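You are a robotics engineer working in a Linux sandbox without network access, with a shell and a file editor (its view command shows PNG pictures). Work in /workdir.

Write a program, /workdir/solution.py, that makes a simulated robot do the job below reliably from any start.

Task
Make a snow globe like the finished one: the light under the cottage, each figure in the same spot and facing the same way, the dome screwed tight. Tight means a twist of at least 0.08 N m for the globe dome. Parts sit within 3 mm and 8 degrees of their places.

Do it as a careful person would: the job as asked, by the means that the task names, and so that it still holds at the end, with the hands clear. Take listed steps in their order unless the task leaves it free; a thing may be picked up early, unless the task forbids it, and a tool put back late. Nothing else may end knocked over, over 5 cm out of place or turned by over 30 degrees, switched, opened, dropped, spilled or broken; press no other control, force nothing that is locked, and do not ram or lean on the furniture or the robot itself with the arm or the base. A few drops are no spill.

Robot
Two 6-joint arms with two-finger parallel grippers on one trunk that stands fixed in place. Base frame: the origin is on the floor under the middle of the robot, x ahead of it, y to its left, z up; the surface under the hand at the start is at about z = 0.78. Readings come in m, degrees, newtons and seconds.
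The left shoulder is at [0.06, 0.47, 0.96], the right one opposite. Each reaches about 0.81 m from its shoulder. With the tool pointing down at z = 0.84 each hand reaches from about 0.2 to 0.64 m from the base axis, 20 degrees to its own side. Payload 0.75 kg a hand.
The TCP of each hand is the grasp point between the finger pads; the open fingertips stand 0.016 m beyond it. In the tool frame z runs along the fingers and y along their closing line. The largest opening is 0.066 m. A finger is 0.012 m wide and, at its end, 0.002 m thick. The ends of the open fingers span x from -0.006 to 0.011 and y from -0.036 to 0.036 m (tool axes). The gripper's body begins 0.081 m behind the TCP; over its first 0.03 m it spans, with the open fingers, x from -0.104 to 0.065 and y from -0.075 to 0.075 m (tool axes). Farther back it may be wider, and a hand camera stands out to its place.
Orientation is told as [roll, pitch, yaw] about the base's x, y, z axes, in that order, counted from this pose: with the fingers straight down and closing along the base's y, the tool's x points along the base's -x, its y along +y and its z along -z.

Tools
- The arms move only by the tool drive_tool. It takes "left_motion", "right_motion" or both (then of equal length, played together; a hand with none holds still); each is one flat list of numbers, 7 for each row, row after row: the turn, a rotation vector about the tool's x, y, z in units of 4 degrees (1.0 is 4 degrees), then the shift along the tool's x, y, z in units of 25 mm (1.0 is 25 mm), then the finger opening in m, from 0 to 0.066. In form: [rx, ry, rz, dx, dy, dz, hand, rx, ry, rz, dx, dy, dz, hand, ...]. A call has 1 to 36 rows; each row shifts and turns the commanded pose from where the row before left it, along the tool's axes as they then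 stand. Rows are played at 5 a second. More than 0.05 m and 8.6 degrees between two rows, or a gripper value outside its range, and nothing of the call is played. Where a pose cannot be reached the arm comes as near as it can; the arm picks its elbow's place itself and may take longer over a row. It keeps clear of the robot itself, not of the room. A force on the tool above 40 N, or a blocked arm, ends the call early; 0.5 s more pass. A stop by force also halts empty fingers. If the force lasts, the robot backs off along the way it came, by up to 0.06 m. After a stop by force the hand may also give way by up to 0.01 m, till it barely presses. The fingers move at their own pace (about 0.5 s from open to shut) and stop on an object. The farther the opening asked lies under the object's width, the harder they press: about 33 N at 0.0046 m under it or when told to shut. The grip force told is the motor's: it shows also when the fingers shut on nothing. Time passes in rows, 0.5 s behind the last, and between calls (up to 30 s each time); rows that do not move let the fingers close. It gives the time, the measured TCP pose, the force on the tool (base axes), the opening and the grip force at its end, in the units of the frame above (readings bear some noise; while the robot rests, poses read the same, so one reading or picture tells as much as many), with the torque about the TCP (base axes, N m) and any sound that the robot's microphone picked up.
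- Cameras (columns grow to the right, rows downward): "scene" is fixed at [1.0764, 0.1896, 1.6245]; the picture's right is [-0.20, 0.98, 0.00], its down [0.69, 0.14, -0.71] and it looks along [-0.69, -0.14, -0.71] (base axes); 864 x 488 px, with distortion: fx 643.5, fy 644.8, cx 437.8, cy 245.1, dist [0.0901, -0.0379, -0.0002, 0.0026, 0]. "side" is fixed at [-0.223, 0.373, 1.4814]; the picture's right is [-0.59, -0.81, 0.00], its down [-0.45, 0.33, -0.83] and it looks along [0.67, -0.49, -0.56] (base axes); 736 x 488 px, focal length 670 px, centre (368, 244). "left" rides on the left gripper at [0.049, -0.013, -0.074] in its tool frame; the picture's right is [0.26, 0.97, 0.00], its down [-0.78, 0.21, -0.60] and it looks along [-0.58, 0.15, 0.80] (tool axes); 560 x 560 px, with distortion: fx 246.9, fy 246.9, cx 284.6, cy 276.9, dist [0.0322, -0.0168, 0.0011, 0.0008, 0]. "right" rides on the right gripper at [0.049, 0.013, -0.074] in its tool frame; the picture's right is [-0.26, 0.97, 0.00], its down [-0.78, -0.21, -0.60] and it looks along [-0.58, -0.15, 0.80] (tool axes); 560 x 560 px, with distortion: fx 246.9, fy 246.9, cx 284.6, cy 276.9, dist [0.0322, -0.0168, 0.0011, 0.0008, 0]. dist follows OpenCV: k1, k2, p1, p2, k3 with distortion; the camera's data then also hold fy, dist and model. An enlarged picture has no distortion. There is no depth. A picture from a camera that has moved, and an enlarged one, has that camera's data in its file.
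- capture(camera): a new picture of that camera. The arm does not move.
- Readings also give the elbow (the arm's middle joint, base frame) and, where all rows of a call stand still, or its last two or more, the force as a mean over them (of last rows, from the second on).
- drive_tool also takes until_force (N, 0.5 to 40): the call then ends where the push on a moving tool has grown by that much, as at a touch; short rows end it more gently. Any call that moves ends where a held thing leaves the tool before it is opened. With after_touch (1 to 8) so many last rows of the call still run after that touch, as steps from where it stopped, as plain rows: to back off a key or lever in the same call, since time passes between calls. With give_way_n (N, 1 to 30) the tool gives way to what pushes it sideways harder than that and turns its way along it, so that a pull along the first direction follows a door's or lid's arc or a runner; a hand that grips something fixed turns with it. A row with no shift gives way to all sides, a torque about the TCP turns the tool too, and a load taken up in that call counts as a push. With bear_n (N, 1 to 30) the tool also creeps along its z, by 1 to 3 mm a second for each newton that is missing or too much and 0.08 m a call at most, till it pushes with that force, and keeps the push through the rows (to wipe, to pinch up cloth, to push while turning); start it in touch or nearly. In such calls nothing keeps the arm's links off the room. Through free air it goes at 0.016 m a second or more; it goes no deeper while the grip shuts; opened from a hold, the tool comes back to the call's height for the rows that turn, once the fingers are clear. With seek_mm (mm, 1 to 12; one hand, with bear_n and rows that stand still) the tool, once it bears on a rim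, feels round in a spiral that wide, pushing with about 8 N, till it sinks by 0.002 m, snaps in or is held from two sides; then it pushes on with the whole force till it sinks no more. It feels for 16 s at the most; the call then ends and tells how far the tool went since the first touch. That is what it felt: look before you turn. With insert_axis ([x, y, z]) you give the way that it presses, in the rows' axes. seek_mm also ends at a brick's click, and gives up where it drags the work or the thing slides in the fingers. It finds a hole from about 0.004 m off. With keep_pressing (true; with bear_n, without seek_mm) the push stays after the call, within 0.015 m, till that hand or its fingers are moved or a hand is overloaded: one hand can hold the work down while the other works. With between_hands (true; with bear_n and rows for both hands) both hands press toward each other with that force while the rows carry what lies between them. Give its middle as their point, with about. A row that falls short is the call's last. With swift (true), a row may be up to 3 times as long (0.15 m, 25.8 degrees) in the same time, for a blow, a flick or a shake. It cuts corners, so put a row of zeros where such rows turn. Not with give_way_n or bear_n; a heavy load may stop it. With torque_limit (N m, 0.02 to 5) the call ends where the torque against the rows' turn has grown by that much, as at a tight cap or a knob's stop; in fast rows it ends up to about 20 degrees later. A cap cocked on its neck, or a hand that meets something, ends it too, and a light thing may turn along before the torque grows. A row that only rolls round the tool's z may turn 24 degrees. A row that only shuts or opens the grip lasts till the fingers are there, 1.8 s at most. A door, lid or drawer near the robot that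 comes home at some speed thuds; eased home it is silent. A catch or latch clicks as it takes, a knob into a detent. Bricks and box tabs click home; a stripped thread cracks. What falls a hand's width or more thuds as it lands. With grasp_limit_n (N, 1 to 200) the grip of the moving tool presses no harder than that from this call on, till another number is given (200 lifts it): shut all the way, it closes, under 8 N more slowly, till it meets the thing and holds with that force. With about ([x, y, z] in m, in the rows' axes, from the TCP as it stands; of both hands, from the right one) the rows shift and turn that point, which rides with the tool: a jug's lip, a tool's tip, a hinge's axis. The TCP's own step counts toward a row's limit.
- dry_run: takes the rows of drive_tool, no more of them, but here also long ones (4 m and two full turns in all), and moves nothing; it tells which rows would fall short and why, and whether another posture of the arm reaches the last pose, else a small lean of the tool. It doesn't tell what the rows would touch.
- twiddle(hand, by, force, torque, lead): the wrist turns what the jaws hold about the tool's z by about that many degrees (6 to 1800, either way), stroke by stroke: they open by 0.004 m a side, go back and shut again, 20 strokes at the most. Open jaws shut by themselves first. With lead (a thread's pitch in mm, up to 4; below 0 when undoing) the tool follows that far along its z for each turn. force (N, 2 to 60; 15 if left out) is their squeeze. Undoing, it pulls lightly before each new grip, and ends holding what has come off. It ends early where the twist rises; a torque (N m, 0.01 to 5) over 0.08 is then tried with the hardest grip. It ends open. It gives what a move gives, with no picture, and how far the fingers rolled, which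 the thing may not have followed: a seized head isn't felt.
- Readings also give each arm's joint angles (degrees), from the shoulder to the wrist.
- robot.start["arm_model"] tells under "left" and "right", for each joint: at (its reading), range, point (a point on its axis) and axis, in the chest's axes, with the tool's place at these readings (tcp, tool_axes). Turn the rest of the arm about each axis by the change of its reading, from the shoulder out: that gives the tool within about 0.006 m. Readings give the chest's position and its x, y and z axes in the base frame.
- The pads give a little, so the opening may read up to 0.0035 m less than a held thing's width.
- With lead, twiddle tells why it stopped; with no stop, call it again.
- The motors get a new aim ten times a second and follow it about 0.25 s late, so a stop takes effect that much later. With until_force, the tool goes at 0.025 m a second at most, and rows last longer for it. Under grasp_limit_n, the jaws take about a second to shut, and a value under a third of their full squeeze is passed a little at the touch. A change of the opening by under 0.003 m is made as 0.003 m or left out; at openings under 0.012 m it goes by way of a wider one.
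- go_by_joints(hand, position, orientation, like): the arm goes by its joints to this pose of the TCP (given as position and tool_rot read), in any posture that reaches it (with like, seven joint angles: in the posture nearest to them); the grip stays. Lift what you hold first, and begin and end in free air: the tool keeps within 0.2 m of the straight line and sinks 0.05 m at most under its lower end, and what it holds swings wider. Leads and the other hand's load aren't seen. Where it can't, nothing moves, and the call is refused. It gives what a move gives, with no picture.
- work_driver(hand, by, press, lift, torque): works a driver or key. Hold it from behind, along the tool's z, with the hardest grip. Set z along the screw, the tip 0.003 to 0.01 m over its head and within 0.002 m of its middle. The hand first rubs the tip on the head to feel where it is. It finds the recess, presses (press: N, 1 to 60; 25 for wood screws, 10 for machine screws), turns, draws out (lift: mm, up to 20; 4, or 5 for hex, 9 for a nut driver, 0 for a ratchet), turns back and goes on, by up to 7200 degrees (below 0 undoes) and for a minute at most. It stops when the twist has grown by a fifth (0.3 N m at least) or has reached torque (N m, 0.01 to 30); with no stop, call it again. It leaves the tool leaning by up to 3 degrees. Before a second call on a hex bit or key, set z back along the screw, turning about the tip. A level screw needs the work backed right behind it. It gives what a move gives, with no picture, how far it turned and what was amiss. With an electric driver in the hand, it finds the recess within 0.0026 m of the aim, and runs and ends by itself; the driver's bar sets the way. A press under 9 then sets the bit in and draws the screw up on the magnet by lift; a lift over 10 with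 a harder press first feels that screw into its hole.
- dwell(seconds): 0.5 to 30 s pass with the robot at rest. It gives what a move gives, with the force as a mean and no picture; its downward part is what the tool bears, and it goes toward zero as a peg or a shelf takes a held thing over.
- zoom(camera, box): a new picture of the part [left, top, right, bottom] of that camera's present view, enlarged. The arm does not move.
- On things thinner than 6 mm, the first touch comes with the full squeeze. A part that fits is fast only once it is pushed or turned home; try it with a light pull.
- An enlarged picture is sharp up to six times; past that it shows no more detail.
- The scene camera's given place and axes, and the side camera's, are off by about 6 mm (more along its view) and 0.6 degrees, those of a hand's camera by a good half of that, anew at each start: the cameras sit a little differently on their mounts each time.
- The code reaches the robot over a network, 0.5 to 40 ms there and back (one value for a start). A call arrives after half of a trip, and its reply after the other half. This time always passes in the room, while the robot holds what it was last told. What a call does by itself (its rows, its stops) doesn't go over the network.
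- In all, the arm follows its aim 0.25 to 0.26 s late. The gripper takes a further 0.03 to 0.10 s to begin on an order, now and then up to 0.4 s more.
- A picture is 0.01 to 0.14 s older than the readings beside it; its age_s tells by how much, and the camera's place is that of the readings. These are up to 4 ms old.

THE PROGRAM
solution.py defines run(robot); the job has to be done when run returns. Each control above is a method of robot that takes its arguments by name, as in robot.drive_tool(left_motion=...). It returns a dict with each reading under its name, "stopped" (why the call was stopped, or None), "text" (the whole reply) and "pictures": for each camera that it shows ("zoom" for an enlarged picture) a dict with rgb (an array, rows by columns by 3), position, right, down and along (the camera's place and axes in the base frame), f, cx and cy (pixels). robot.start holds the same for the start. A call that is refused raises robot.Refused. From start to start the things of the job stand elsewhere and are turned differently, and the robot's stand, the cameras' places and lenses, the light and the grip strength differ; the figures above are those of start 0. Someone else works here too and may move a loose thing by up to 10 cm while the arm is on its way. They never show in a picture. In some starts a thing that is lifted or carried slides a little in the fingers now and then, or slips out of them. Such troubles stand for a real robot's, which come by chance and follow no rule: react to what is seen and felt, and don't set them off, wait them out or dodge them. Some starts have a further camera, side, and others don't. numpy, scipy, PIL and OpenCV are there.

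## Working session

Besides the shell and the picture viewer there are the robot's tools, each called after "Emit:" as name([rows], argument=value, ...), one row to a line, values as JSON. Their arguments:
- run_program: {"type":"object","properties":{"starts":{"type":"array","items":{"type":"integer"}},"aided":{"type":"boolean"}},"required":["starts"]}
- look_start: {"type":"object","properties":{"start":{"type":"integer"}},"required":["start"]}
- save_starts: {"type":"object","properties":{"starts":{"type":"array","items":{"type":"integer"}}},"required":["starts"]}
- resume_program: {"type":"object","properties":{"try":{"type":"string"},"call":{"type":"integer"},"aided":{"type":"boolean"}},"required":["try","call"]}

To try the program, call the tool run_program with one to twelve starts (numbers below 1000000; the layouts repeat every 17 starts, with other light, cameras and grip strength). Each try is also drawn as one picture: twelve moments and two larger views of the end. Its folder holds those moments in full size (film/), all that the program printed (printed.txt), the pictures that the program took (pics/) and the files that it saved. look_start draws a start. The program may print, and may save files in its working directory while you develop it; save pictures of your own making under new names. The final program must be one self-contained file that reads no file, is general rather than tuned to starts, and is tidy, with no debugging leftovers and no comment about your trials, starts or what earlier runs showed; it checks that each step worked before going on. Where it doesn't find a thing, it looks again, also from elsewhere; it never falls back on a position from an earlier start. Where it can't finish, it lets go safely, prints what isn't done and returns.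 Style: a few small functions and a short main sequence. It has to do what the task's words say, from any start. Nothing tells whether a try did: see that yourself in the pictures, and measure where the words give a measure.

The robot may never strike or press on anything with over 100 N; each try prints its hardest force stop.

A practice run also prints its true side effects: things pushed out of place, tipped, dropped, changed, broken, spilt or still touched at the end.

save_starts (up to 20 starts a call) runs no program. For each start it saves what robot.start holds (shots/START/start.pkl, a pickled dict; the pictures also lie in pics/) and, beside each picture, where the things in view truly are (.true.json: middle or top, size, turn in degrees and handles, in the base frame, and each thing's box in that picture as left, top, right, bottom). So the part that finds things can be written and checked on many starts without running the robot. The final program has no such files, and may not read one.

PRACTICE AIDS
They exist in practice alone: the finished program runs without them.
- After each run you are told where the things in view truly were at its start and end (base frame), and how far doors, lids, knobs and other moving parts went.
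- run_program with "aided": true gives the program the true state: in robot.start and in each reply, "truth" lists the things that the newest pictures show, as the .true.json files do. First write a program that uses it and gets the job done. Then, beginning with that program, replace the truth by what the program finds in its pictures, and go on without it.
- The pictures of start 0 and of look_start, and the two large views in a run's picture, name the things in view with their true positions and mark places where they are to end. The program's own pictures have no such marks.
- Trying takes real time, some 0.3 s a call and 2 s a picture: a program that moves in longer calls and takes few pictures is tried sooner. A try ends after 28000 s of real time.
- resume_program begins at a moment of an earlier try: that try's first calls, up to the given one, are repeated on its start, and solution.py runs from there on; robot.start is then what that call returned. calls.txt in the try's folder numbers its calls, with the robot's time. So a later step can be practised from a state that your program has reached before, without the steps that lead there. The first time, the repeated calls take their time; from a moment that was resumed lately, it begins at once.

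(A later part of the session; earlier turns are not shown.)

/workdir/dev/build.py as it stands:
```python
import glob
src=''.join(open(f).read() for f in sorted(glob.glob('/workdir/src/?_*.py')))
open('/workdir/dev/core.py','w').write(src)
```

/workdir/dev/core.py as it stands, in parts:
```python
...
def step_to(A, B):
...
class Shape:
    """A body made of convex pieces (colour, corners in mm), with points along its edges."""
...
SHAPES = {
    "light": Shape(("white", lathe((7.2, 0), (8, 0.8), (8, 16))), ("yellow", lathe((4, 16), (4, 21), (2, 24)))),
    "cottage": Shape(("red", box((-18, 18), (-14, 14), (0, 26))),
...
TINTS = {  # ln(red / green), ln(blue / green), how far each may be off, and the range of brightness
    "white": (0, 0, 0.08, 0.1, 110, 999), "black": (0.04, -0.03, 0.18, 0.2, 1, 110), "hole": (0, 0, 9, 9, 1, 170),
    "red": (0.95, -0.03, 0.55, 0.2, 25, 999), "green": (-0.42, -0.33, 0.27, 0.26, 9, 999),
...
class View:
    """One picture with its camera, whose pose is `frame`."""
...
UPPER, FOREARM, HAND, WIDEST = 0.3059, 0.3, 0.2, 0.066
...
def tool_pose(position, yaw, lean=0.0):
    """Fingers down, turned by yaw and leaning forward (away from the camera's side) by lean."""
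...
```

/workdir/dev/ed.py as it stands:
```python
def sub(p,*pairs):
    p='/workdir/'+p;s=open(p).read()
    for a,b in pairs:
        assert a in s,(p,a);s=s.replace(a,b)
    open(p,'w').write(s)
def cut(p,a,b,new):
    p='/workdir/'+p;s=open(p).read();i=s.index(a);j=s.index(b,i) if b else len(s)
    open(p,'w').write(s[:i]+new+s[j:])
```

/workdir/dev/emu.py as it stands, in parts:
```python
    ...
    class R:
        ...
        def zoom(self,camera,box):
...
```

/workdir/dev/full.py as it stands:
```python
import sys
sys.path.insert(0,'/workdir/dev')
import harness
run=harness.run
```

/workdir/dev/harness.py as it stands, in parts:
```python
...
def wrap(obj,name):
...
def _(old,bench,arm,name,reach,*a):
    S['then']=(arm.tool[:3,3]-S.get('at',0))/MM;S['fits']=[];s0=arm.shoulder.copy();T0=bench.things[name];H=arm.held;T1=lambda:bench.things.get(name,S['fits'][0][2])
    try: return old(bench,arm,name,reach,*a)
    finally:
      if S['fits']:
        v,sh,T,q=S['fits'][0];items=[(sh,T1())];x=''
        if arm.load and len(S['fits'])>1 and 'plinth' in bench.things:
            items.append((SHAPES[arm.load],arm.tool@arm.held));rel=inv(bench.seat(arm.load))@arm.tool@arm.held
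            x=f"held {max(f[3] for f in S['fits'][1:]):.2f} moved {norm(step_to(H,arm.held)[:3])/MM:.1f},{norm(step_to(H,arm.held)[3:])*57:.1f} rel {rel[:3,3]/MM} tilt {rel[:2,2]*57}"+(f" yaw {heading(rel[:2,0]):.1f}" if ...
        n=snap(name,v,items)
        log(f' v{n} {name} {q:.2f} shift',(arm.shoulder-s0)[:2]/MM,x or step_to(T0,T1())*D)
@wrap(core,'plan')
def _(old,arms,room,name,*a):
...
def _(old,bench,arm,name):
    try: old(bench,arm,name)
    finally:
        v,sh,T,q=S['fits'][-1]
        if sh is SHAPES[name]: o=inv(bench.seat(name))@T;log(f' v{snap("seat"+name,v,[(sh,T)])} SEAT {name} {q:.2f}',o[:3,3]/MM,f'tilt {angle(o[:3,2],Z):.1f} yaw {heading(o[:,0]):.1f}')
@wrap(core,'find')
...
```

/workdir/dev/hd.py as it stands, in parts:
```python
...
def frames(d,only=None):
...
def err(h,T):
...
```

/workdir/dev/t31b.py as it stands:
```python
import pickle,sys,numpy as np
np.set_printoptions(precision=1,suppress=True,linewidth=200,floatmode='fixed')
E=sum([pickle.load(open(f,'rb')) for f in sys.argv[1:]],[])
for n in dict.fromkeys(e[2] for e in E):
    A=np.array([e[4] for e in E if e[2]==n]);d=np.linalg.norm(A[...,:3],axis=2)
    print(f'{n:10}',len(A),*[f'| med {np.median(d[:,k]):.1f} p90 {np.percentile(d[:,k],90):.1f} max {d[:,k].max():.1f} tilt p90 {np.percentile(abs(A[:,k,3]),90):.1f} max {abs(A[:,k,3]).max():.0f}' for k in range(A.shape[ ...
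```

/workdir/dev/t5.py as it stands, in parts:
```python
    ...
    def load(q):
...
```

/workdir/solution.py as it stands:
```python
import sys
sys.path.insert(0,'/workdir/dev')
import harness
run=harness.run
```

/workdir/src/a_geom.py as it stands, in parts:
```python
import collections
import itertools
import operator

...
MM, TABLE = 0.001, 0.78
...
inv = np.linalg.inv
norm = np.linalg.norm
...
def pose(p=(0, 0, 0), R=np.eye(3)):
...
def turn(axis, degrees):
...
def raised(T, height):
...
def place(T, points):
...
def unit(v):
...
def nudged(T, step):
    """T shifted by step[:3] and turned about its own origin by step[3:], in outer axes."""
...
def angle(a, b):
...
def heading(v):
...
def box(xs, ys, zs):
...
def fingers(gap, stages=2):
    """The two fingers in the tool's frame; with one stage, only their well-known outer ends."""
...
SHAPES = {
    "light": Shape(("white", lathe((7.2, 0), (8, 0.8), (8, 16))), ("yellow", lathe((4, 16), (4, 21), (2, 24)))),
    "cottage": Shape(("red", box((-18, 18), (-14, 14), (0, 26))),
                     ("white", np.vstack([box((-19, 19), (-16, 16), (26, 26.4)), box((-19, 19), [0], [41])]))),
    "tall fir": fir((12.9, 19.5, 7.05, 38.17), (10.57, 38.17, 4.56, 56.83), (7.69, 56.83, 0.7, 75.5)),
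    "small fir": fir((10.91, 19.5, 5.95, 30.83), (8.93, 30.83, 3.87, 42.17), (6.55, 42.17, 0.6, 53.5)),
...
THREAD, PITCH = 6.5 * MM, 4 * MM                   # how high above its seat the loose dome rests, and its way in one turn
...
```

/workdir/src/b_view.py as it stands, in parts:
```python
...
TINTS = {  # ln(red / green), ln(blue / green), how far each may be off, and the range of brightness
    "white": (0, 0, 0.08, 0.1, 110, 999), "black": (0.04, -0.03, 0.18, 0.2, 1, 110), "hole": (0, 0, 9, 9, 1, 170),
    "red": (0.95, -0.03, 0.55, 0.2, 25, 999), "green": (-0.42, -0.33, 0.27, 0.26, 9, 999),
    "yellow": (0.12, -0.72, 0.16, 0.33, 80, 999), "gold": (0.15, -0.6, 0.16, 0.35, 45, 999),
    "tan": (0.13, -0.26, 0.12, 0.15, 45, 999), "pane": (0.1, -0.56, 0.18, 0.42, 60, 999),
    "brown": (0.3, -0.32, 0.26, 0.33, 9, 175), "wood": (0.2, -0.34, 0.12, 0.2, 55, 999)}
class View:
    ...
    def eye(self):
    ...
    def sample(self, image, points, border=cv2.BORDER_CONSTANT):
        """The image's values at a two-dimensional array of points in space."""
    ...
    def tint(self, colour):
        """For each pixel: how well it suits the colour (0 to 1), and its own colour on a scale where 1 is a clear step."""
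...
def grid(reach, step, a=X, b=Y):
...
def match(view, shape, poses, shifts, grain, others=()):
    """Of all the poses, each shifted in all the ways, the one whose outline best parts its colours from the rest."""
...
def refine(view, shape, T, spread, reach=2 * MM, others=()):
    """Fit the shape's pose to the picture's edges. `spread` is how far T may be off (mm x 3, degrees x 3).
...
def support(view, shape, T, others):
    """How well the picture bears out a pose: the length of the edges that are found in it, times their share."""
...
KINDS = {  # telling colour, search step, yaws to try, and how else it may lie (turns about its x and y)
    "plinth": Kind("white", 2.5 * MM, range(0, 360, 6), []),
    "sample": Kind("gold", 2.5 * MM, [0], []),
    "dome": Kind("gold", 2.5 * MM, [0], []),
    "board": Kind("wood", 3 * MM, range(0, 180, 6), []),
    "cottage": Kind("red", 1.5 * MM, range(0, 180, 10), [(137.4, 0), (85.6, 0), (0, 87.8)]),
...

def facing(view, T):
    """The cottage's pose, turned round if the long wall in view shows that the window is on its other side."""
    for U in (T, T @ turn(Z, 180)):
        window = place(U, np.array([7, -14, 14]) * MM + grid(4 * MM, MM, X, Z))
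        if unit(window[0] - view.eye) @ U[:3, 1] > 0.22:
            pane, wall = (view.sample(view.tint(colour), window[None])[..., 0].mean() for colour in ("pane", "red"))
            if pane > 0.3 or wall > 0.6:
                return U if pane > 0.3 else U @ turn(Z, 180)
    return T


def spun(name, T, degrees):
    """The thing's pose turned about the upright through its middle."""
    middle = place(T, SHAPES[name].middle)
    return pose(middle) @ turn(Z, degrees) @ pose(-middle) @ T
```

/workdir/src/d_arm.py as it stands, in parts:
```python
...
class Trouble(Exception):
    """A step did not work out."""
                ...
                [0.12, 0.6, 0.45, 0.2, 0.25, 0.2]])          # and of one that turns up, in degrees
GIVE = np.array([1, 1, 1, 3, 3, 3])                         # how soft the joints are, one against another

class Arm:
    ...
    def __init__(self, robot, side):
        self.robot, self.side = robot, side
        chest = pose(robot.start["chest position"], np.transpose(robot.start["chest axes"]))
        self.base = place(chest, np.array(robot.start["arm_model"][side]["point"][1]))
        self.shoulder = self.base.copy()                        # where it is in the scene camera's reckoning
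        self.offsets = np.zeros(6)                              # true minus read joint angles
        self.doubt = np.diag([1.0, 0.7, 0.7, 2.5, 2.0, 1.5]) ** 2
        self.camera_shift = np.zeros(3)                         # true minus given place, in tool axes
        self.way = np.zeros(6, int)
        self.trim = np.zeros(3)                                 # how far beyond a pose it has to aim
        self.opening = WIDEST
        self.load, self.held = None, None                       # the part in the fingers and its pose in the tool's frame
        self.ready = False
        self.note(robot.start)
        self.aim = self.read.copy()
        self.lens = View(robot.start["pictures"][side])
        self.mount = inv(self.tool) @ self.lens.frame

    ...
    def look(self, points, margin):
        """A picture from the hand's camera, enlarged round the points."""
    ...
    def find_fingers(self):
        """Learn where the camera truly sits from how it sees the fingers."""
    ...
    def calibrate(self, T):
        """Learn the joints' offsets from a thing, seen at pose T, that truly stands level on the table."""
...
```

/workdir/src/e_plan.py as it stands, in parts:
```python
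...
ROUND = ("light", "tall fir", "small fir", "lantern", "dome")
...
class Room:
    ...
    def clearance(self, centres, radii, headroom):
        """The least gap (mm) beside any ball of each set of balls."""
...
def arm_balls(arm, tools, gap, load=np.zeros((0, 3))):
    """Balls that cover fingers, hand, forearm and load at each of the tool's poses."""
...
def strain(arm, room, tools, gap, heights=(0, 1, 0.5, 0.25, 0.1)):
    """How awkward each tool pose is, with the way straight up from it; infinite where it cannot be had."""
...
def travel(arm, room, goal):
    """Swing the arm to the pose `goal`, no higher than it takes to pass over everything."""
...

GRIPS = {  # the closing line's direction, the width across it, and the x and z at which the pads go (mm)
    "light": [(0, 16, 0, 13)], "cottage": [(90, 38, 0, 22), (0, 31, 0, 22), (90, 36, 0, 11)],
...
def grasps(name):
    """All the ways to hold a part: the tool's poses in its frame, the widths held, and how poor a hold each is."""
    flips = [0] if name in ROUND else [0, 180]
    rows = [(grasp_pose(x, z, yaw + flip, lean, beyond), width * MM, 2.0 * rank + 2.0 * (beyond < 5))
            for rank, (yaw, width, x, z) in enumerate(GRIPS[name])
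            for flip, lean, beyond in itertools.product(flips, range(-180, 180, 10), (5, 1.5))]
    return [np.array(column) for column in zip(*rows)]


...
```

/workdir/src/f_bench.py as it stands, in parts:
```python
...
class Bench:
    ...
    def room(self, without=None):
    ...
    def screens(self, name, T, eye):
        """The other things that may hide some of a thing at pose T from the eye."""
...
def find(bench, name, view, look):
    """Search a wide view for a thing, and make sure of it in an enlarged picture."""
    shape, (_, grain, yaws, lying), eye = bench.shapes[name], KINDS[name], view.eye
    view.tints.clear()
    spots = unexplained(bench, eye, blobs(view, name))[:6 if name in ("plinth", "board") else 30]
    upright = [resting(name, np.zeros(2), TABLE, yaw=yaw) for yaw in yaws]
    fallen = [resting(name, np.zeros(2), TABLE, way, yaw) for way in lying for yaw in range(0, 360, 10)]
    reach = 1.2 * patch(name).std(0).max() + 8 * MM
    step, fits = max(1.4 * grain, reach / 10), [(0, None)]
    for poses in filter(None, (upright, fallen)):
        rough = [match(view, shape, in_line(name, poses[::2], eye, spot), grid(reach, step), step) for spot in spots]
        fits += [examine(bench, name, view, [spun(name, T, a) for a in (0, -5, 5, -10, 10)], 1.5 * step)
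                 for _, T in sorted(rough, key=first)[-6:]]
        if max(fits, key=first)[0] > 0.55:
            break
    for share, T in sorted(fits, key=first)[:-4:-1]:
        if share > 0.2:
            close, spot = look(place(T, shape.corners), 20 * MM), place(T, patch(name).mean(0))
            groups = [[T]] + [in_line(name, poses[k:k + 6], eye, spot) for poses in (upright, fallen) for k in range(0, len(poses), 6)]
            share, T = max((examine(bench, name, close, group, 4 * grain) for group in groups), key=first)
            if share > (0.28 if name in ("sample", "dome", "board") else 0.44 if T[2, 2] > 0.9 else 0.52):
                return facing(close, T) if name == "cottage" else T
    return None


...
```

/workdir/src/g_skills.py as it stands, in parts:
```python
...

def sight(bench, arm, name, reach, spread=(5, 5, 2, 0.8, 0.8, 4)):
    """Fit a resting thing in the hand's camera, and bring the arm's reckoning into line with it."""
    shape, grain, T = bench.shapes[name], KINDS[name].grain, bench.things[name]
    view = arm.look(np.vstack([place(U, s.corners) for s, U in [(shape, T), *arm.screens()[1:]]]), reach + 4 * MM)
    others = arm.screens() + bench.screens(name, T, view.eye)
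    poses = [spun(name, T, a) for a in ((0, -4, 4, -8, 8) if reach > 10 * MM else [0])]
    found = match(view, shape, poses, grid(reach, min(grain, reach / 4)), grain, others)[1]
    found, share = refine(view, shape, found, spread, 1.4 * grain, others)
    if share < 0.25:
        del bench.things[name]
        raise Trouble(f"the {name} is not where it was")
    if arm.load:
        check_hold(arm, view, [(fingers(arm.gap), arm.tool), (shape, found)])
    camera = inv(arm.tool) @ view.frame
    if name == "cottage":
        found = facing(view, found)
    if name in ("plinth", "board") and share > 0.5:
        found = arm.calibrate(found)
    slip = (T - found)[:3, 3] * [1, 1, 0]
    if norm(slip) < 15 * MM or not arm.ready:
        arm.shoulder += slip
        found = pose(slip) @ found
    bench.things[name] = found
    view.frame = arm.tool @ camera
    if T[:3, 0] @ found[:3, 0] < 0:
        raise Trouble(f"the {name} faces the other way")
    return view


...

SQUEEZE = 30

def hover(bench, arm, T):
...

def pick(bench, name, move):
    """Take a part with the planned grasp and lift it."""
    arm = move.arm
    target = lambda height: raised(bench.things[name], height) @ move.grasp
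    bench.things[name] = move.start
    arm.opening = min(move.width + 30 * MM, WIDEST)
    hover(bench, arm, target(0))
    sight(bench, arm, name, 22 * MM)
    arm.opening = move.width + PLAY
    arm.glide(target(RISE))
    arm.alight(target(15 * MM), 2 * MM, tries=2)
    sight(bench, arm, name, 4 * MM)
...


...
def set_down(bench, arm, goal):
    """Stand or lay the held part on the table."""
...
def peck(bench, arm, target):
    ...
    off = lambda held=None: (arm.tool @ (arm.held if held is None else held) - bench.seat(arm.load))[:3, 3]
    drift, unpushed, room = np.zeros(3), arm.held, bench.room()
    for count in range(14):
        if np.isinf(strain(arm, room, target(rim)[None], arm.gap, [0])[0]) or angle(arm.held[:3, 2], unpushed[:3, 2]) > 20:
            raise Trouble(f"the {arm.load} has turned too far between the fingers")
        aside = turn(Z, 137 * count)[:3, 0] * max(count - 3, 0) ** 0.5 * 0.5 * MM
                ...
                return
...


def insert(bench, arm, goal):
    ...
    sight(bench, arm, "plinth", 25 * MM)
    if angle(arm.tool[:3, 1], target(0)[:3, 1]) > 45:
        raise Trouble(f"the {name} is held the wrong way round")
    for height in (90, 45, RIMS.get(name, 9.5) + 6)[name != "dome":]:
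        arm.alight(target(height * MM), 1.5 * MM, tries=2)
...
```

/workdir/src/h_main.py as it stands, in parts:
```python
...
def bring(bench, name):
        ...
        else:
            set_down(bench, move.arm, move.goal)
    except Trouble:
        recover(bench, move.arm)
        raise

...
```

View /workdir/dev/m1.png

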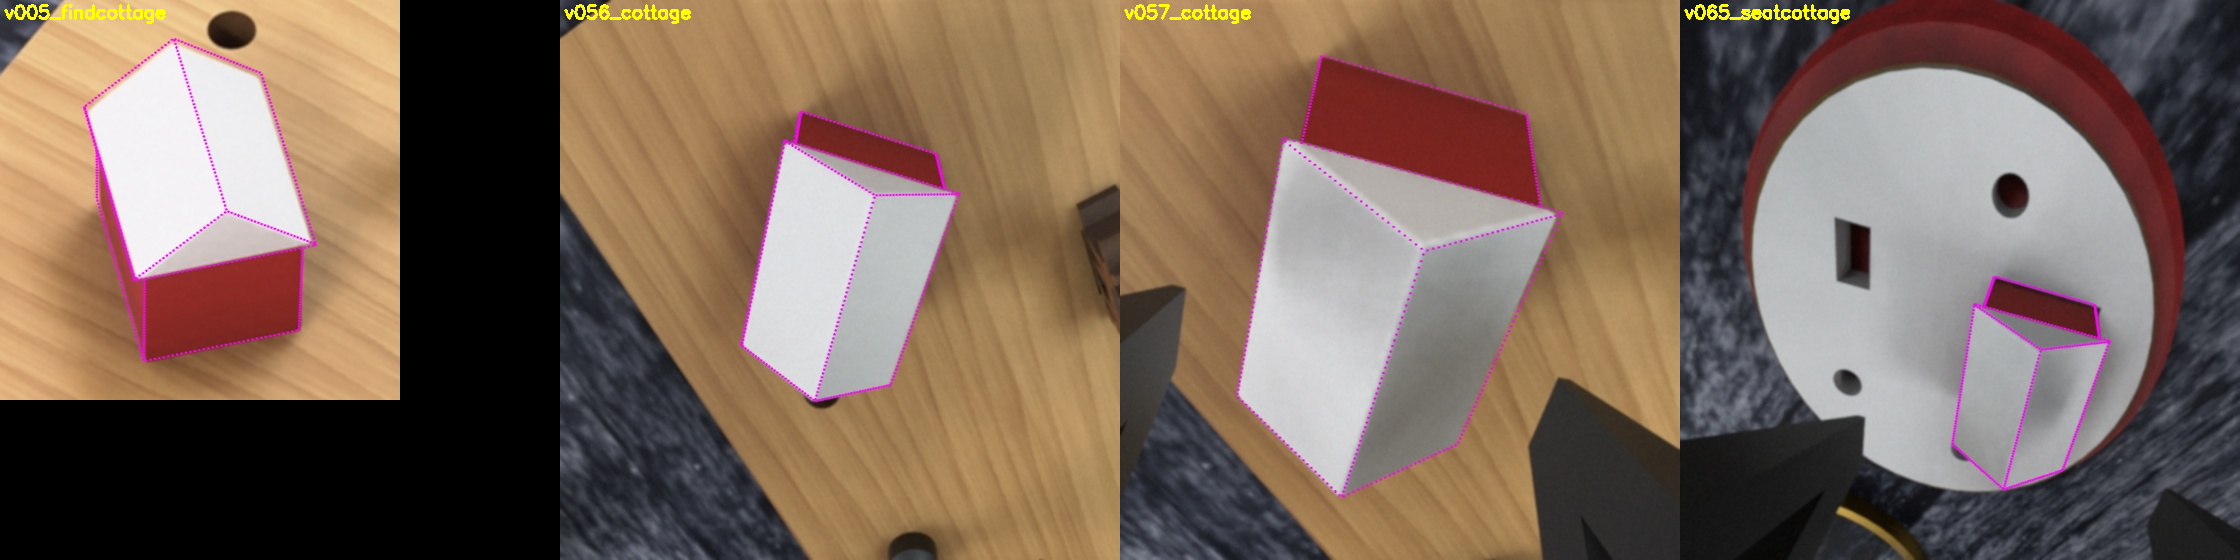

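```bash
cd /workdir/dev && cat > /tmp/e.py <<'EOF'
from ed import *
sub('src/a_geom.py',('import collections\n','import collections\nimport copy\n'))
cut('src/b_view.py','def facing(view, T):','def spun(','''def facing(view, T):
    """The cottage's pose, turned so that its window is on the side where it is seen; None if no long wall tells."""
    for U in (T, T @ turn(Z, 180)):
        window = place(U, np.array([7, -14, 14]) * MM + grid(4 * MM, MM, X, Z))
        if unit(window[0] - view.eye) @ U[:3, 1] > 0.22:
            pane, wall = (view.sample(view.tint(colour), window[None])[..., 0].mean() for colour in ("pane", "red"))
            if pane > 0.3 or wall > 0.6:
                return U if pane > 0.3 else U @ turn(Z, 180)
    return None


def faced(name, view, T):
    """A thing's pose, put right if it is the cottage and the view shows it the other way round."""
    U = facing(view, T) if name == "cottage" else None
    return T if U is None else U


''')
sub('src/f_bench.py',('return facing(close, T) if name == "cottage" else T','return faced(name, close, T)'))
sub('src/d_arm.py',('''        self.shoulder = self.base.copy()                        # where it is in the scene camera's reckoning
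        self.offsets = np.zeros(6)                              # true minus read joint angles
        self.doubt = np.diag([1.0, 0.7, 0.7, 2.5, 2.0, 1.5]) ** 2
''','''        self.shoulder = self.base.copy()                        # where it is in the scene camera's reckoning
        self.offsets, self.doubt = np.zeros(6), DOUBT.copy()    # true minus read joint angles, and their covariance
'''),('''GIVE = np''','''DOUBT = np.diag([1.0, 0.7, 0.7, 2.5, 2.0, 1.5]) ** 2        # how far the joints' readings may be off
GIVE = np'''))
cut('src/e_plan.py','GRIPS = {','Move = ','''GRIPS = {  # the closing line's direction, the width across it, the x and z at which the pads go (mm), and the least lean
    "light": [(0, 16, 0, 13, 0)], "cottage": [(90, 38, 0, 22, 0), (0, 31, 0, 22, 0), (90, 36, 0, 11, 0)],
    "tall fir": [(0, 25.8, 0, 20, 0)], "small fir": [(0, 21.8, 0, 20, 0)], "lantern": [(0, 14, 0, 17, 0)],
    "deer": [(0, 8, -1, 23, 0), (0, 8, -1, 30, 0), (90, 21, -1, 25, 60)], "dome": [(0, 26.2, 0, 129, 0)]}
''')
sub('src/e_plan.py',('for rank, (yaw, width, x, z) in','for rank, (yaw, width, x, z, least) in'),('range(-180, 180, 10), (5, 1.5))]','range(-180, 180, 10), (5, 1.5)) if abs(lean) >= least]'))
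cut('src/g_skills.py','def sight(','SQUEEZE =','''def sight(bench, arm, name, reach, spread=(5, 5, 2, 0.8, 0.8, 4), nudges=np.zeros((1, 6))):
    """Fit a resting thing in the hand's camera, and bring the arm's reckoning into line with it."""
    shape, grain, T = bench.shapes[name], KINDS[name].grain, bench.things[name]
    view = arm.look(np.vstack([place(U, s.corners) for s, U in [(shape, T), *arm.screens()[1:]]]), reach + 4 * MM)
    others, fits = arm.screens() + bench.screens(name, T, view.eye), []
    for nudge in nudges:
        poses = [spun(name, nudged(T, nudge), a) for a in ((0, -4, 4, -8, 8) if reach > 10 * MM else [0])]
        found = match(view, shape, poses, grid(reach, min(grain, reach / 4)), grain, others)[1]
        fits.append(refine(view, shape, found, spread, 1.4 * grain, others))
    found, share = max(fits, key=lambda fit: fit[1])
    if share < 0.25:
        del bench.things[name]
        raise Trouble(f"the {name} is not where it was")
    if arm.load:
        check_hold(arm, view, [(fingers(arm.gap), arm.tool), (shape, found)])
    camera, found = inv(arm.tool) @ view.frame, faced(name, view, found)
    if name in ("plinth", "board") and share > 0.45:
        found = arm.calibrate(found)
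    slip = (T - found)[:3, 3] * [1, 1, 0]
    if norm(slip) < 15 * MM or not arm.ready:
        arm.shoulder += slip
        found = pose(slip) @ found
    bench.things[name] = found
    view.frame = arm.tool @ camera
    if T[:3, 0] @ found[:3, 0] < 0:
        raise Trouble(f"the {name} faces the other way")
    return view


def likeliest(view, shape, expected, starts, spread, others):
    """The best of the fits from these poses, with a liking for those that lie near the expected one."""
    fits = [refine(view, shape, T, spread, 1.5 * MM, others) for T in starts]
    moved = lambda T: norm(place(T, shape.corners) - place(expected, shape.corners), axis=1).max()
    return max(fits, key=lambda fit: support(view, shape, fit[0], others) * max(1 - 30 * moved(fit[0]), 0.85))


def check_hold(arm, view, others):
    """Fit the held part anew, in the tool's frame, as it may have slid or turned between the pads."""
    shape, T, pad, spread = SHAPES[arm.load], arm.held, pose(np.array([3, 0, 11]) * MM), (2, 2, 2, 3, 3, 3)
    view, others = copy.copy(view), [(other, inv(arm.tool) @ U) for other, U in others]
    view.frame = inv(arm.tool) @ view.frame
    if arm.load == "deer" and arm.gap < 12 * MM:        # its flat sides lie against the pads
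        T, spread = nudged(T, np.r_[-T[1, 3] * Y, np.cross(T[:3, 1], Y) / T[1, 1]]), (2, FLAT, 2, 0.05, 3, 0.05)
    turned = np.array([pad @ turn(Y, a) @ inv(pad) @ T for a in range(-16, 17, 4)])
    slid = [match(view, shape, poses, grid(10 * MM, MM, X, Z), MM, others)[1] for poses in np.split(turned, 3)]
    ray = unit(place(T, shape.middle) - view.eye) * [1, 0, 1]
    found, share = likeliest(view, shape, T, [pose(d * MM * ray) @ U for U in (T, *slid) for d in (0, -3, 3)], spread, others)
    if share < 0.15:
        raise Trouble(f"the {arm.load} is not seen between the fingers")
    arm.held = found


def check_seat(bench, arm, name):
    """See whether a part that was let go sits in its place."""
    expected = lambda: raised(bench.seat(name), THREAD * (name == "dome"))
    bench.things[name] = expected()
    view, seat = sight(bench, arm, "plinth", 6 * MM), expected()
    others = arm.screens() + [(bench.shapes["plinth"], bench.things["plinth"])]
    starts = [raised(seat, height * MM) for height in (0, 2, 4, 8)]
    T, share = likeliest(view, SHAPES[name], seat, starts, (0.5, 0.5, 0.5, 0.7, 0.7, 2), others)
    if share < 0.22:
        del bench.things[name]
        raise Trouble(f"the {name} is not seen in its place")
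    bench.things[name] = faced(name, view, T)
    off = inv(seat) @ bench.things[name]
    if max(norm(off[:2, 3]), off[2, 3]) > 2.4 * MM or angle(off[:3, 2], Z) > 5 or (name not in ROUND and angle(off[:3, 0], X) > 6):
        raise Trouble(f"the {name} does not sit in its place")


def prepare(bench, arm):
    """Calibrate an arm's camera and joints over a big, flat thing."""
    name = "board" if arm.side == "left" and "board" in bench.things else "plinth"
    centre = place(bench.things[name], SHAPES[name].middle)
    tools = np.array([tool_pose(centre, heading(centre - arm.shoulder), lean) @ pose([0.01, 0, -distance])
                      for distance in (0.15, 0.18, 0.22) for lean in range(12, 50, 4)])
    cost = strain(arm, bench.room(), tools, WIDEST, [0]) + 0.1 * np.arange(len(tools))
    travel(arm, bench.room(), tools[cost.argmin()])
    arm.find_fingers()
    arm.doubt = DOUBT.copy()
    slants = box([0], [0], (-0.008, 0.008))[:, None] @ np.eye(3, 6) + grid(0.06, 0.06) @ np.eye(3, 6, 3)
    sight(bench, arm, name, 50 * MM, (15, 15, 15, 5, 5, 5), slants.reshape(-1, 6))
    sight(bench, arm, name, 8 * MM, (5, 5, 5, 2, 2, 4))
    arm.ready = True


# ---------------------------------------------------------------- moving parts

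FLAT = 0.1
''')
sub('src/g_skills.py',
('''def pick(bench, name, move):''','''def find_window(bench, move):
    """Look at the cottage from one side after another until a long wall shows which way it faces."""
    for yaw in (0, 55, -55, 90, -90):
        tool = spun("cottage", bench.things["cottage"], yaw) @ move.grasp
        if np.isfinite(strain(move.arm, bench.room(), tool[None], WIDEST, [1])[0]):
            hover(bench, move.arm, tool)
            view = sight(bench, move.arm, "cottage", 22 * MM)
            if facing(view, bench.things["cottage"]) is not None:
                return


def pick(bench, name, move):'''),
('''    hover(bench, arm, target(0))
    sight(bench, arm, name, 22 * MM)
''','''    if name == "cottage":
        find_window(bench, move)
    hover(bench, arm, target(0))
    sight(bench, arm, name, 22 * MM)
'''),
('''    drift, unpushed, room = np.zeros(3), arm.held, bench.room()
    for count in range(14):
        if np.isinf(strain(arm, room, target(rim)[None], arm.gap, [0])[0]) or angle(arm.held[:3, 2], unpushed[:3, 2]) > 20:
''','''    drift, room, upright = np.zeros(3), bench.room(), arm.held[:3, 2]
    for count in range(14):
        unpushed = arm.held
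        if room.clearance(*arm_balls(arm, target(0)[None], arm.gap), 0)[0] < -6 or angle(unpushed[:3, 2], upright) > 20:
'''),
('''    if angle(arm.tool[:3, 1], target(0)[:3, 1]) > 45:
        raise Trouble(f"the {name} is held the wrong way round")
''',''))
sub('src/h_main.py',('''            set_down(bench, move.arm, move.goal)
    except Trouble:
''','''            set_down(bench, move.arm, move.goal)
    except Trouble:
        move.arm.ready = False
'''))
EOF
PYTHONPATH=. python3 /tmp/e.py && python3 build.py && cat > t35.py <<'EOF'
from hd import *
import glob
name=sys.argv[1];E=[]
def setv(k):
    if name=='deer': core.FLAT=(.03,.1,2)[k]
    else: core.TINTS['white']=(0,0,.08,.1,(110,70,40)[k],999)
for d in sorted(glob.glob('../runs/04[134]_*')):
    d=d.split('/')[-1]
    if d=='044_start213' and name=='deer': lim=75
    else: lim=60 if d=='043_start211' else 999
    for h in frames(d,[name]):
        if h['plinth'] is None or h['n']>lim: continue
        if h['fresh']: chain=[h['held']]*3
        for k in range(3):
            setv(k);h['view'].tints={};arm=types.SimpleNamespace(load=name,tool=h['tool'],held=chain[k],gap=h['gap'])
            try: check_hold(arm,h['view'],h['others'])
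            except Trouble: pass
            chain[k]=arm.held
        if h['true'] is not None: E.append((d,h['n'],name,0,np.array([err(h,h['tool']@c) for c in chain]),h['true']))
pickle.dump(E,open(f'/tmp/{name}.pkl','wb'))
print(name,'rms',np.sqrt(np.mean([e[4]**2 for e in E],0)).round(2).tolist())
EOF
export OMP_NUM_THREADS=1; python3 t35.py deer & python3 t35.py light; wait; python3 t31b.py /tmp/deer.pkl /tmp/light.pkl
```

```text
light rms [[1.81, 0.97, 1.25, 2.02], [0.92, 0.78, 0.79, 1.67], [0.89, 0.65, 0.67, 1.4]]
deer rms [[2.79, 0.69, 6.15, 6.77], [2.43, 0.67, 5.94, 6.3], [0.98, 0.61, 0.89, 1.6]]
deer       87 | med 3.2 p90 6.9 max 23.1 tilt p90 7.2 max 29 | med 2.1 p90 5.8 max 23.2 tilt p90 5.1 max 29 | med 1.1 p90 2.2 max 3.5 tilt p90 2.6 max 5
light      85 | med 1.1 p90 2.5 max 12.9 tilt p90 1.5 max 15 | med 1.0 p90 2.4 max 3.9 tilt p90 1.4 max 10 | med 0.9 p90 1.7 max 3.7 tilt p90 1.2 max 8
```

```bash
cd /workdir/dev && cat > /tmp/e.py <<'EOF'
from ed import *
sub('src/g_skills.py',('FLAT = 0.1\n',''),('np.r_[-T[1, 3] * Y, np.cross(T[:3, 1], Y) / T[1, 1]]), (2, FLAT, 2, 0.05, 3, 0.05)','np.r_[0, 0, 0, np.cross(T[:3, 1], Y) / T[1, 1]]), (2, 2, 2, 0.05, 3, 0.05)'),
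(' - view.eye) * [1, 0, 1]',' - view.eye)'))
sub('src/b_view.py',('"white": (0, 0, 0.08, 0.1, 110, 999), "black"','"white": (0, 0, 0.08, 0.1, 110, 999), "pale": (0, 0, 0.08, 0.1, 40, 999),\n    "black"'))
sub('src/a_geom.py',('"light": Shape(("white"','"light": Shape(("pale"'))
EOF
PYTHONPATH=. python3 /tmp/e.py && python3 build.py && cat > t36.py <<'EOF'
import glob,pickle,types,dv,time,core
from core import *
np.set_printoptions(precision=1,suppress=True,linewidth=200,floatmode='fixed')
d='../runs/044_start213'
fs=sorted(glob.glob(d+'/pics/*zoom.png'));P=[dv.load(f[:-4]) for f in fs[:30]]
k=[i for i,p in enumerate(P) if p['position'][2]<1.3][3]
view=View(P[k]);T=pose([.39,.1,.78])@turn(Z,90);shape=SHAPES['board']
slants = box([0], [0], (-0.008, 0.008))[:, None] @ np.eye(3, 6) + grid(0.06, 0.06) @ np.eye(3, 6, 3);t=time.time();R=[]
for n in [np.zeros(6),*slants.reshape(-1,6)]:
    f=match(view,shape,[spun('board',nudged(T,n),a) for a in (0,-4,4,-8,8)],grid(.05,.003),.003)[1]
    U,q=refine(view,shape,f,(15,15,15,5,5,5),.0042);R.append((round(q,2),step_to(T,U)*[1e3,1e3,1e3,57,57,57]))
print(time.time()-t,R[0],*sorted(R,key=first)[-6:],sep='\n')
EOF
python3 t36.py; export OMP_NUM_THREADS=1; (python3 t17.py 102 103 104 105 106 107 > /tmp/1.txt & python3 t17.py 108 110 113 114 116 117 118 > /tmp/2.txt; wait); cat /tmp/1.txt /tmp/2.txt | sed 's/([0-9,]*)//g'
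```

```text
0.7671618461608887
(np.float64(0.81), array([  1.6, -11.1,   2.6,  -4.6,   2.3,   6.5]))
(np.float64(0.81), array([  1.6, -11.1,   2.6,  -4.6,   2.2,   6.5]))
(np.float64(0.81), array([  1.6, -11.1,   2.6,  -4.6,   2.3,   6.5]))
(np.float64(0.81), array([  1.6, -11.0,   2.7,  -4.6,   2.3,   6.5]))
(np.float64(0.81), array([  1.6, -11.1,   2.6,  -4.6,   2.2,   6.5]))
(np.float64(0.81), array([  1.6, -11.1,   2.7,  -4.6,   2.3,   6.5]))
(np.float64(0.81), array([  1.6, -11.1,   2.7,  -4.6,   2.3,   6.5]))
102 17s pli -5,-11 67 | sam 54 | dom 62 | boa 79 | cot 99 | tal 83 | sma 89 | lan 71 | dee 69 | lig -8,-12 89
103 16s pli 25,-6 66 | sam 28,-16 50 | dom 67 | boa 89 | cot 94 | tal 91 | sma 77 | lan 72 | dee 76 | lig 23,-8 86
104 16s pli 3,-6 58 | sam 55 | dom 70 | boa 78 | cot 99 | tal 90 | sma 59 | lan 64 | dee 72 | lig -0,-3 83
105 16s pli -11,6 68 | sam 55 | dom 63 | boa 100 | cot 98 | tal 85 | sma 87 | lan 78 | dee 75 | lig -12,7 85
106 16s pli -1,5 62 | sam 56 | dom 70 | boa 87 | cot 99 | tal 93 | sma 90 | lan 78 | dee 78 | lig -1,4 86
107 15s pli -3,-18 67 | sam 55 | dom 62 | boa 92 | cot 98 | tal 89 | sma 85 | lan 68 | dee 72 | lig -7,-20 91
108 19s pli -7,-2 69 | sam 57 | dom 63 | boa 87 | cot 100 | tal 85 | sma 80 | lan 76 | dee 77 | lig -9,-3 89
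110 16s pli -3,-7 60 | sam 33 | dom 52 | boa 68 | cot 87 | tal 88 | sma 89 | lan 85 | dee 78 | lig -3,-6 82
113 19s pli 12,-6 70 | sam 56 | dom 61 | boa 89 | cot 100 | tal 89 | sma 85 | lan 86 | dee 76 | lig 12,-6 88
114 18s pli 14,-12 63 | sam 43 | dom 60 | boa 76 | cot 94 | tal 93 | sma 89 | lan 80 | dee 70 | lig 12,-11 68
116 16s pli 4,-4 68 | sam 48 | dom 63 | boa 86 | cot 98 | tal 88 | sma 89 | lan 70 | dee 81 | lig 2,-4 84
117 21s pli 16,-6 69 | sam 59 | dom 55 | boa 86 | cot DZ11 94 | tal 74 | sma 81 | lan 87 | dee 77 | lig 20,-6 81
118 22s pli -12,16 66 | sam -18,25 50 | dom 56 | boa 82 | cot DZ11 92 | tal 87 | sma 70 | lan 67 | dee 79 | lig -9,11 93
```

```bash
cd /workdir/dev && cat > /tmp/e.py <<'EOF'
from ed import *
sub('src/g_skills.py',('name = "board" if arm.side == "left" and "board" in bench.things else "plinth"','name = "board" if "board" in bench.things and (arm.side == "left" or "dome" in bench.done) else "plinth"'))
sub('dev/harness.py',("        v,sh,T,q=S['fits'][0];items=","        v,sh,T,q=max([f for f in S['fits'] if f[1] is bench.shapes[name]],key=lambda f:f[3]);items="),
("max(f[3] for f in S['fits'][1:])","S.get('like',(0,0))[1]"),
("""        v,sh,T,q=S['fits'][-1]
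        if sh""","""        v,sh,T,q=S['fits'][-1];T,q=S.get('like',(T,q))
        if sh"""),
("@wrap(core,'plan')","""@wrap(core,'likeliest')
def _(old,*a): S['like']=old(*a);return S['like']
@wrap(core,'plan')"""))
EOF
PYTHONPATH=. python3 /tmp/e.py && python3 build.py && python3 -c "import harness" && rm -f log.txt; cp full.py ../solution.py
```

```text
(no output)
```

Emit:
run_program(starts=[213,214,215,216], aided=true)

```text
start 213: the program ran to its end; ended at 1017 s after 551 calls; force stops 1, the hardest at 40 N; side effects: none; picture: runs/045_start213/film.png
truly, at the start (base frame, m): globe plinth middle [0.454, -0.096, 0.798], turned -86.0 degrees; button light middle [0.486, 0.132, 0.792], turned -5.0 degrees; toy cottage middle [0.492, 0.195, 0.8], turned -84.0 degrees; tall fir middle [0.347, 0.251, 0.818], turned -164.0 degrees; small fir middle [0.321, -0.024, 0.807], turned -10.0 degrees; toy deer middle [0.365, 0.099, 0.81], turned -90.0 degrees; toy lantern middle [0.435, 0.155, 0.819], turned -90.0 degrees; globe dome middle [0.446, -0.275, 0.85], turned -111.0 degrees; figure board middle [0.4, 0.1, 0.788], turned -90.0 degrees; fox card middle [0.629, 0.327, 0.781], turned -48.0 degrees; frosted paper sprig middle [0.654, 0.351, 0.78], turned 45.0 degrees; clear wrapper middle [0.637, 0.022, 0.785], its own corners [[0.603, 0.026, 0.78], [0.611, 0.001, 0.78], [0.67, 0.025, 0.78], [0.665, 0.039, 0.781]], 72% lying open; paper deer cutout middle [0.677, 0.332, 0.781], turned 23.0 degrees; paper hat cutout middle [0.626, 0.428, 0.781], turned 101.0 degrees; finished snow globe middle [0.46, -0.457, 0.863], turned -95.0 degrees; soft dusting brush middle [0.574, -0.36, 0.785], turned -87.0 degrees
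truly, at the end (base frame, m): globe plinth middle [0.451, -0.102, 0.798], turned -85.0 degrees; button light middle [0.472, -0.1, 0.817], turned -42.0 degrees; toy cottage middle [0.473, -0.099, 0.832], turned -85.0 degrees; tall fir middle [0.456, -0.065, 0.844], turned 78.0 degrees; small fir middle [0.462, -0.136, 0.833], turned 4.0 degrees; toy deer middle [0.422, -0.09, 0.83], turned -85.0 degrees; toy lantern middle [0.423, -0.125, 0.839], turned 8.0 degrees; globe dome middle [0.451, -0.102, 0.876], turned 171.0 degrees; finished snow globe middle [0.46, -0.457, 0.863], turned -95.0 degrees; soft dusting brush middle [0.574, -0.36, 0.785], turned -87.0 degrees; paper hat cutout middle [0.626, 0.428, 0.781], turned 101.0 degrees; foam tape roll middle [0.649, 0.509, 0.785], turned -90.0 degrees; plywood sledge shape middle [0.661, 0.442, 0.783], turned 70.0 degrees; paper poinsettia middle [0.664, 0.445, 0.78], turned 63.0 degrees; flat paintbrush middle [0.609, -0.35, 0.785], turned -82.0 degrees
Trying again: the light is not where it was
Trying again: the cottage is not where it was
Trying again: the left arm was stopped: stopped in row 9 (left hand): the force on the tool passed its limit at 40 N (the readings are from after the stop); the commanded pose is now the measured one
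Trying again: the cottage faces the other way
The snow globe is finished.

start 214: the program ran to its end; ended at 961 s after 531 calls; force stops 0; side effects: none; picture: runs/045_start214/film.png
truly, at the start (base frame, m): globe plinth middle [0.322, -0.198, 0.798], turned 2.0 degrees; button light middle [0.397, 0.151, 0.792], turned 161.0 degrees; toy cottage middle [0.264, 0.118, 0.8], turned -162.0 degrees; tall fir middle [0.467, -0.021, 0.818], turned 5.0 degrees; small fir middle [0.34, -0.09, 0.807], turned 153.0 degrees; toy deer middle [0.326, 0.028, 0.81], turned -83.0 degrees; toy lantern middle [0.388, 0.092, 0.819], turned -83.0 degrees; globe dome middle [0.352, -0.388, 0.85], turned -72.0 degrees; figure board middle [0.36, 0.033, 0.788], turned -83.0 degrees; clear wrapper middle [0.587, -0.078, 0.785], its own corners [[0.553, -0.074, 0.78], [0.561, -0.098, 0.78], [0.62, -0.075, 0.78], [0.615, -0.061, 0.781]], 72% lying open; fox card middle [0.579, 0.227, 0.781], turned -48.0 degrees; frosted paper sprig middle [0.604, 0.251, 0.78], turned 45.0 degrees; paper deer cutout middle [0.627, 0.232, 0.781], turned 23.0 degrees; paper leaf middle [0.636, 0.235, 0.78], turned 85.0 degrees; fine paintbrush middle [0.65, -0.1, 0.783], turned 23.0 degrees; paper hat cutout middle [0.576, 0.328, 0.781], turned 101.0 degrees
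truly, at the end (base frame, m): globe plinth middle [0.325, -0.2, 0.798], turned 4.0 degrees; button light middle [0.323, -0.179, 0.817], turned -167.0 degrees; toy cottage middle [0.324, -0.179, 0.832], turned 4.0 degrees; tall fir middle [0.289, -0.195, 0.844], turned -12.0 degrees; small fir middle [0.361, -0.19, 0.833], turned -131.0 degrees; toy deer middle [0.314, -0.229, 0.83], turned 3.0 degrees; toy lantern middle [0.349, -0.228, 0.839], turned 16.0 degrees; globe dome middle [0.325, -0.2, 0.876], turned -147.0 degrees; finished snow globe middle [0.366, -0.555, 0.863], turned -97.0 degrees; soft dusting brush middle [0.524, -0.46, 0.785], turned -87.0 degrees; flat paintbrush middle [0.559, -0.45, 0.785], turned -82.0 degrees; greeting card middle [0.58, 0.58, 0.78], turned -84.0 degrees; foam tape roll middle [0.599, 0.41, 0.785], turned -90.0 degrees; paper hat cutout middle [0.576, 0.328, 0.781], turned 101.0 degrees; sponge middle [0.67, -0.57, 0.796]; plywood sledge shape middle [0.611, 0.342, 0.783], turned 70.0 degrees
Trying again: the light does not go into its place
The snow globe is finished.

start 215: the program ran to its end; ended at 825 s after 425 calls; force stops 0; side effects: none; picture: runs/045_start215/film.png
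truly, at the start (base frame, m): globe plinth middle [0.352, -0.047, 0.798], turned -79.0 degrees; button light middle [0.253, 0.275, 0.792], turned -45.0 degrees; toy cottage middle [0.363, 0.119, 0.816], turned -133.0 degrees; tall fir middle [0.266, 0.146, 0.818], turned 27.0 degrees; small fir middle [0.499, 0.159, 0.807], turned -56.0 degrees; toy deer middle [0.315, 0.149, 0.81], turned -90.0 degrees; toy lantern middle [0.385, 0.205, 0.819], turned -90.0 degrees; globe dome middle [0.379, -0.213, 0.85], turned 11.0 degrees; figure board middle [0.35, 0.15, 0.788], turned -90.0 degrees; fox card middle [0.579, 0.377, 0.781], turned -48.0 degrees; clear wrapper middle [0.587, 0.072, 0.785], its own corners [[0.553, 0.076, 0.78], [0.561, 0.051, 0.78], [0.62, 0.075, 0.78], [0.615, 0.089, 0.781]], 72% lying open; frosted paper sprig middle [0.604, 0.401, 0.78], turned 45.0 degrees; paper deer cutout middle [0.627, 0.382, 0.781], turned 23.0 degrees; paper hat cutout middle [0.576, 0.478, 0.781], turned 101.0 degrees; finished snow globe middle [0.412, -0.396, 0.863], turned -81.0 degrees; paper baubles cutout middle [0.627, 0.457, 0.782], turned -131.0 degrees
truly, at the end (base frame, m): globe plinth middle [0.35, -0.045, 0.798], turned -79.0 degrees; button light middle [0.372, -0.042, 0.817], turned -177.0 degrees; toy cottage middle [0.372, -0.041, 0.832], turned -80.0 degrees; tall fir middle [0.352, -0.009, 0.844], turned -35.0 degrees; small fir middle [0.365, -0.079, 0.833], turned -63.0 degrees; toy deer middle [0.321, -0.038, 0.83], turned -79.0 degrees; toy lantern middle [0.325, -0.072, 0.839], turned -11.0 degrees; globe dome middle [0.35, -0.045, 0.876], turned 138.0 degrees; finished snow globe middle [0.412, -0.396, 0.863], turned -81.0 degrees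; paper hat cutout middle [0.576, 0.478, 0.781], turned 101.0 degrees; foam tape roll middle [0.599, 0.559, 0.785], turned -90.0 degrees; plywood sledge shape middle [0.611, 0.492, 0.783], turned 70.0 degrees; fox card middle [0.579, 0.377, 0.781], turned -48.0 degrees; paper poinsettia middle [0.614, 0.495, 0.78], turned 63.0 degrees; soft dusting brush middle [0.524, -0.31, 0.785], turned -87.0 degrees; paper baubles cutout middle [0.627, 0.457, 0.782], turned -131.0 degrees
Trying again: the cottage faces the other way
Trying again: the small fir has turned too far between the fingers
The snow globe is finished.

start 216: the simulator could not run this start; take another
```

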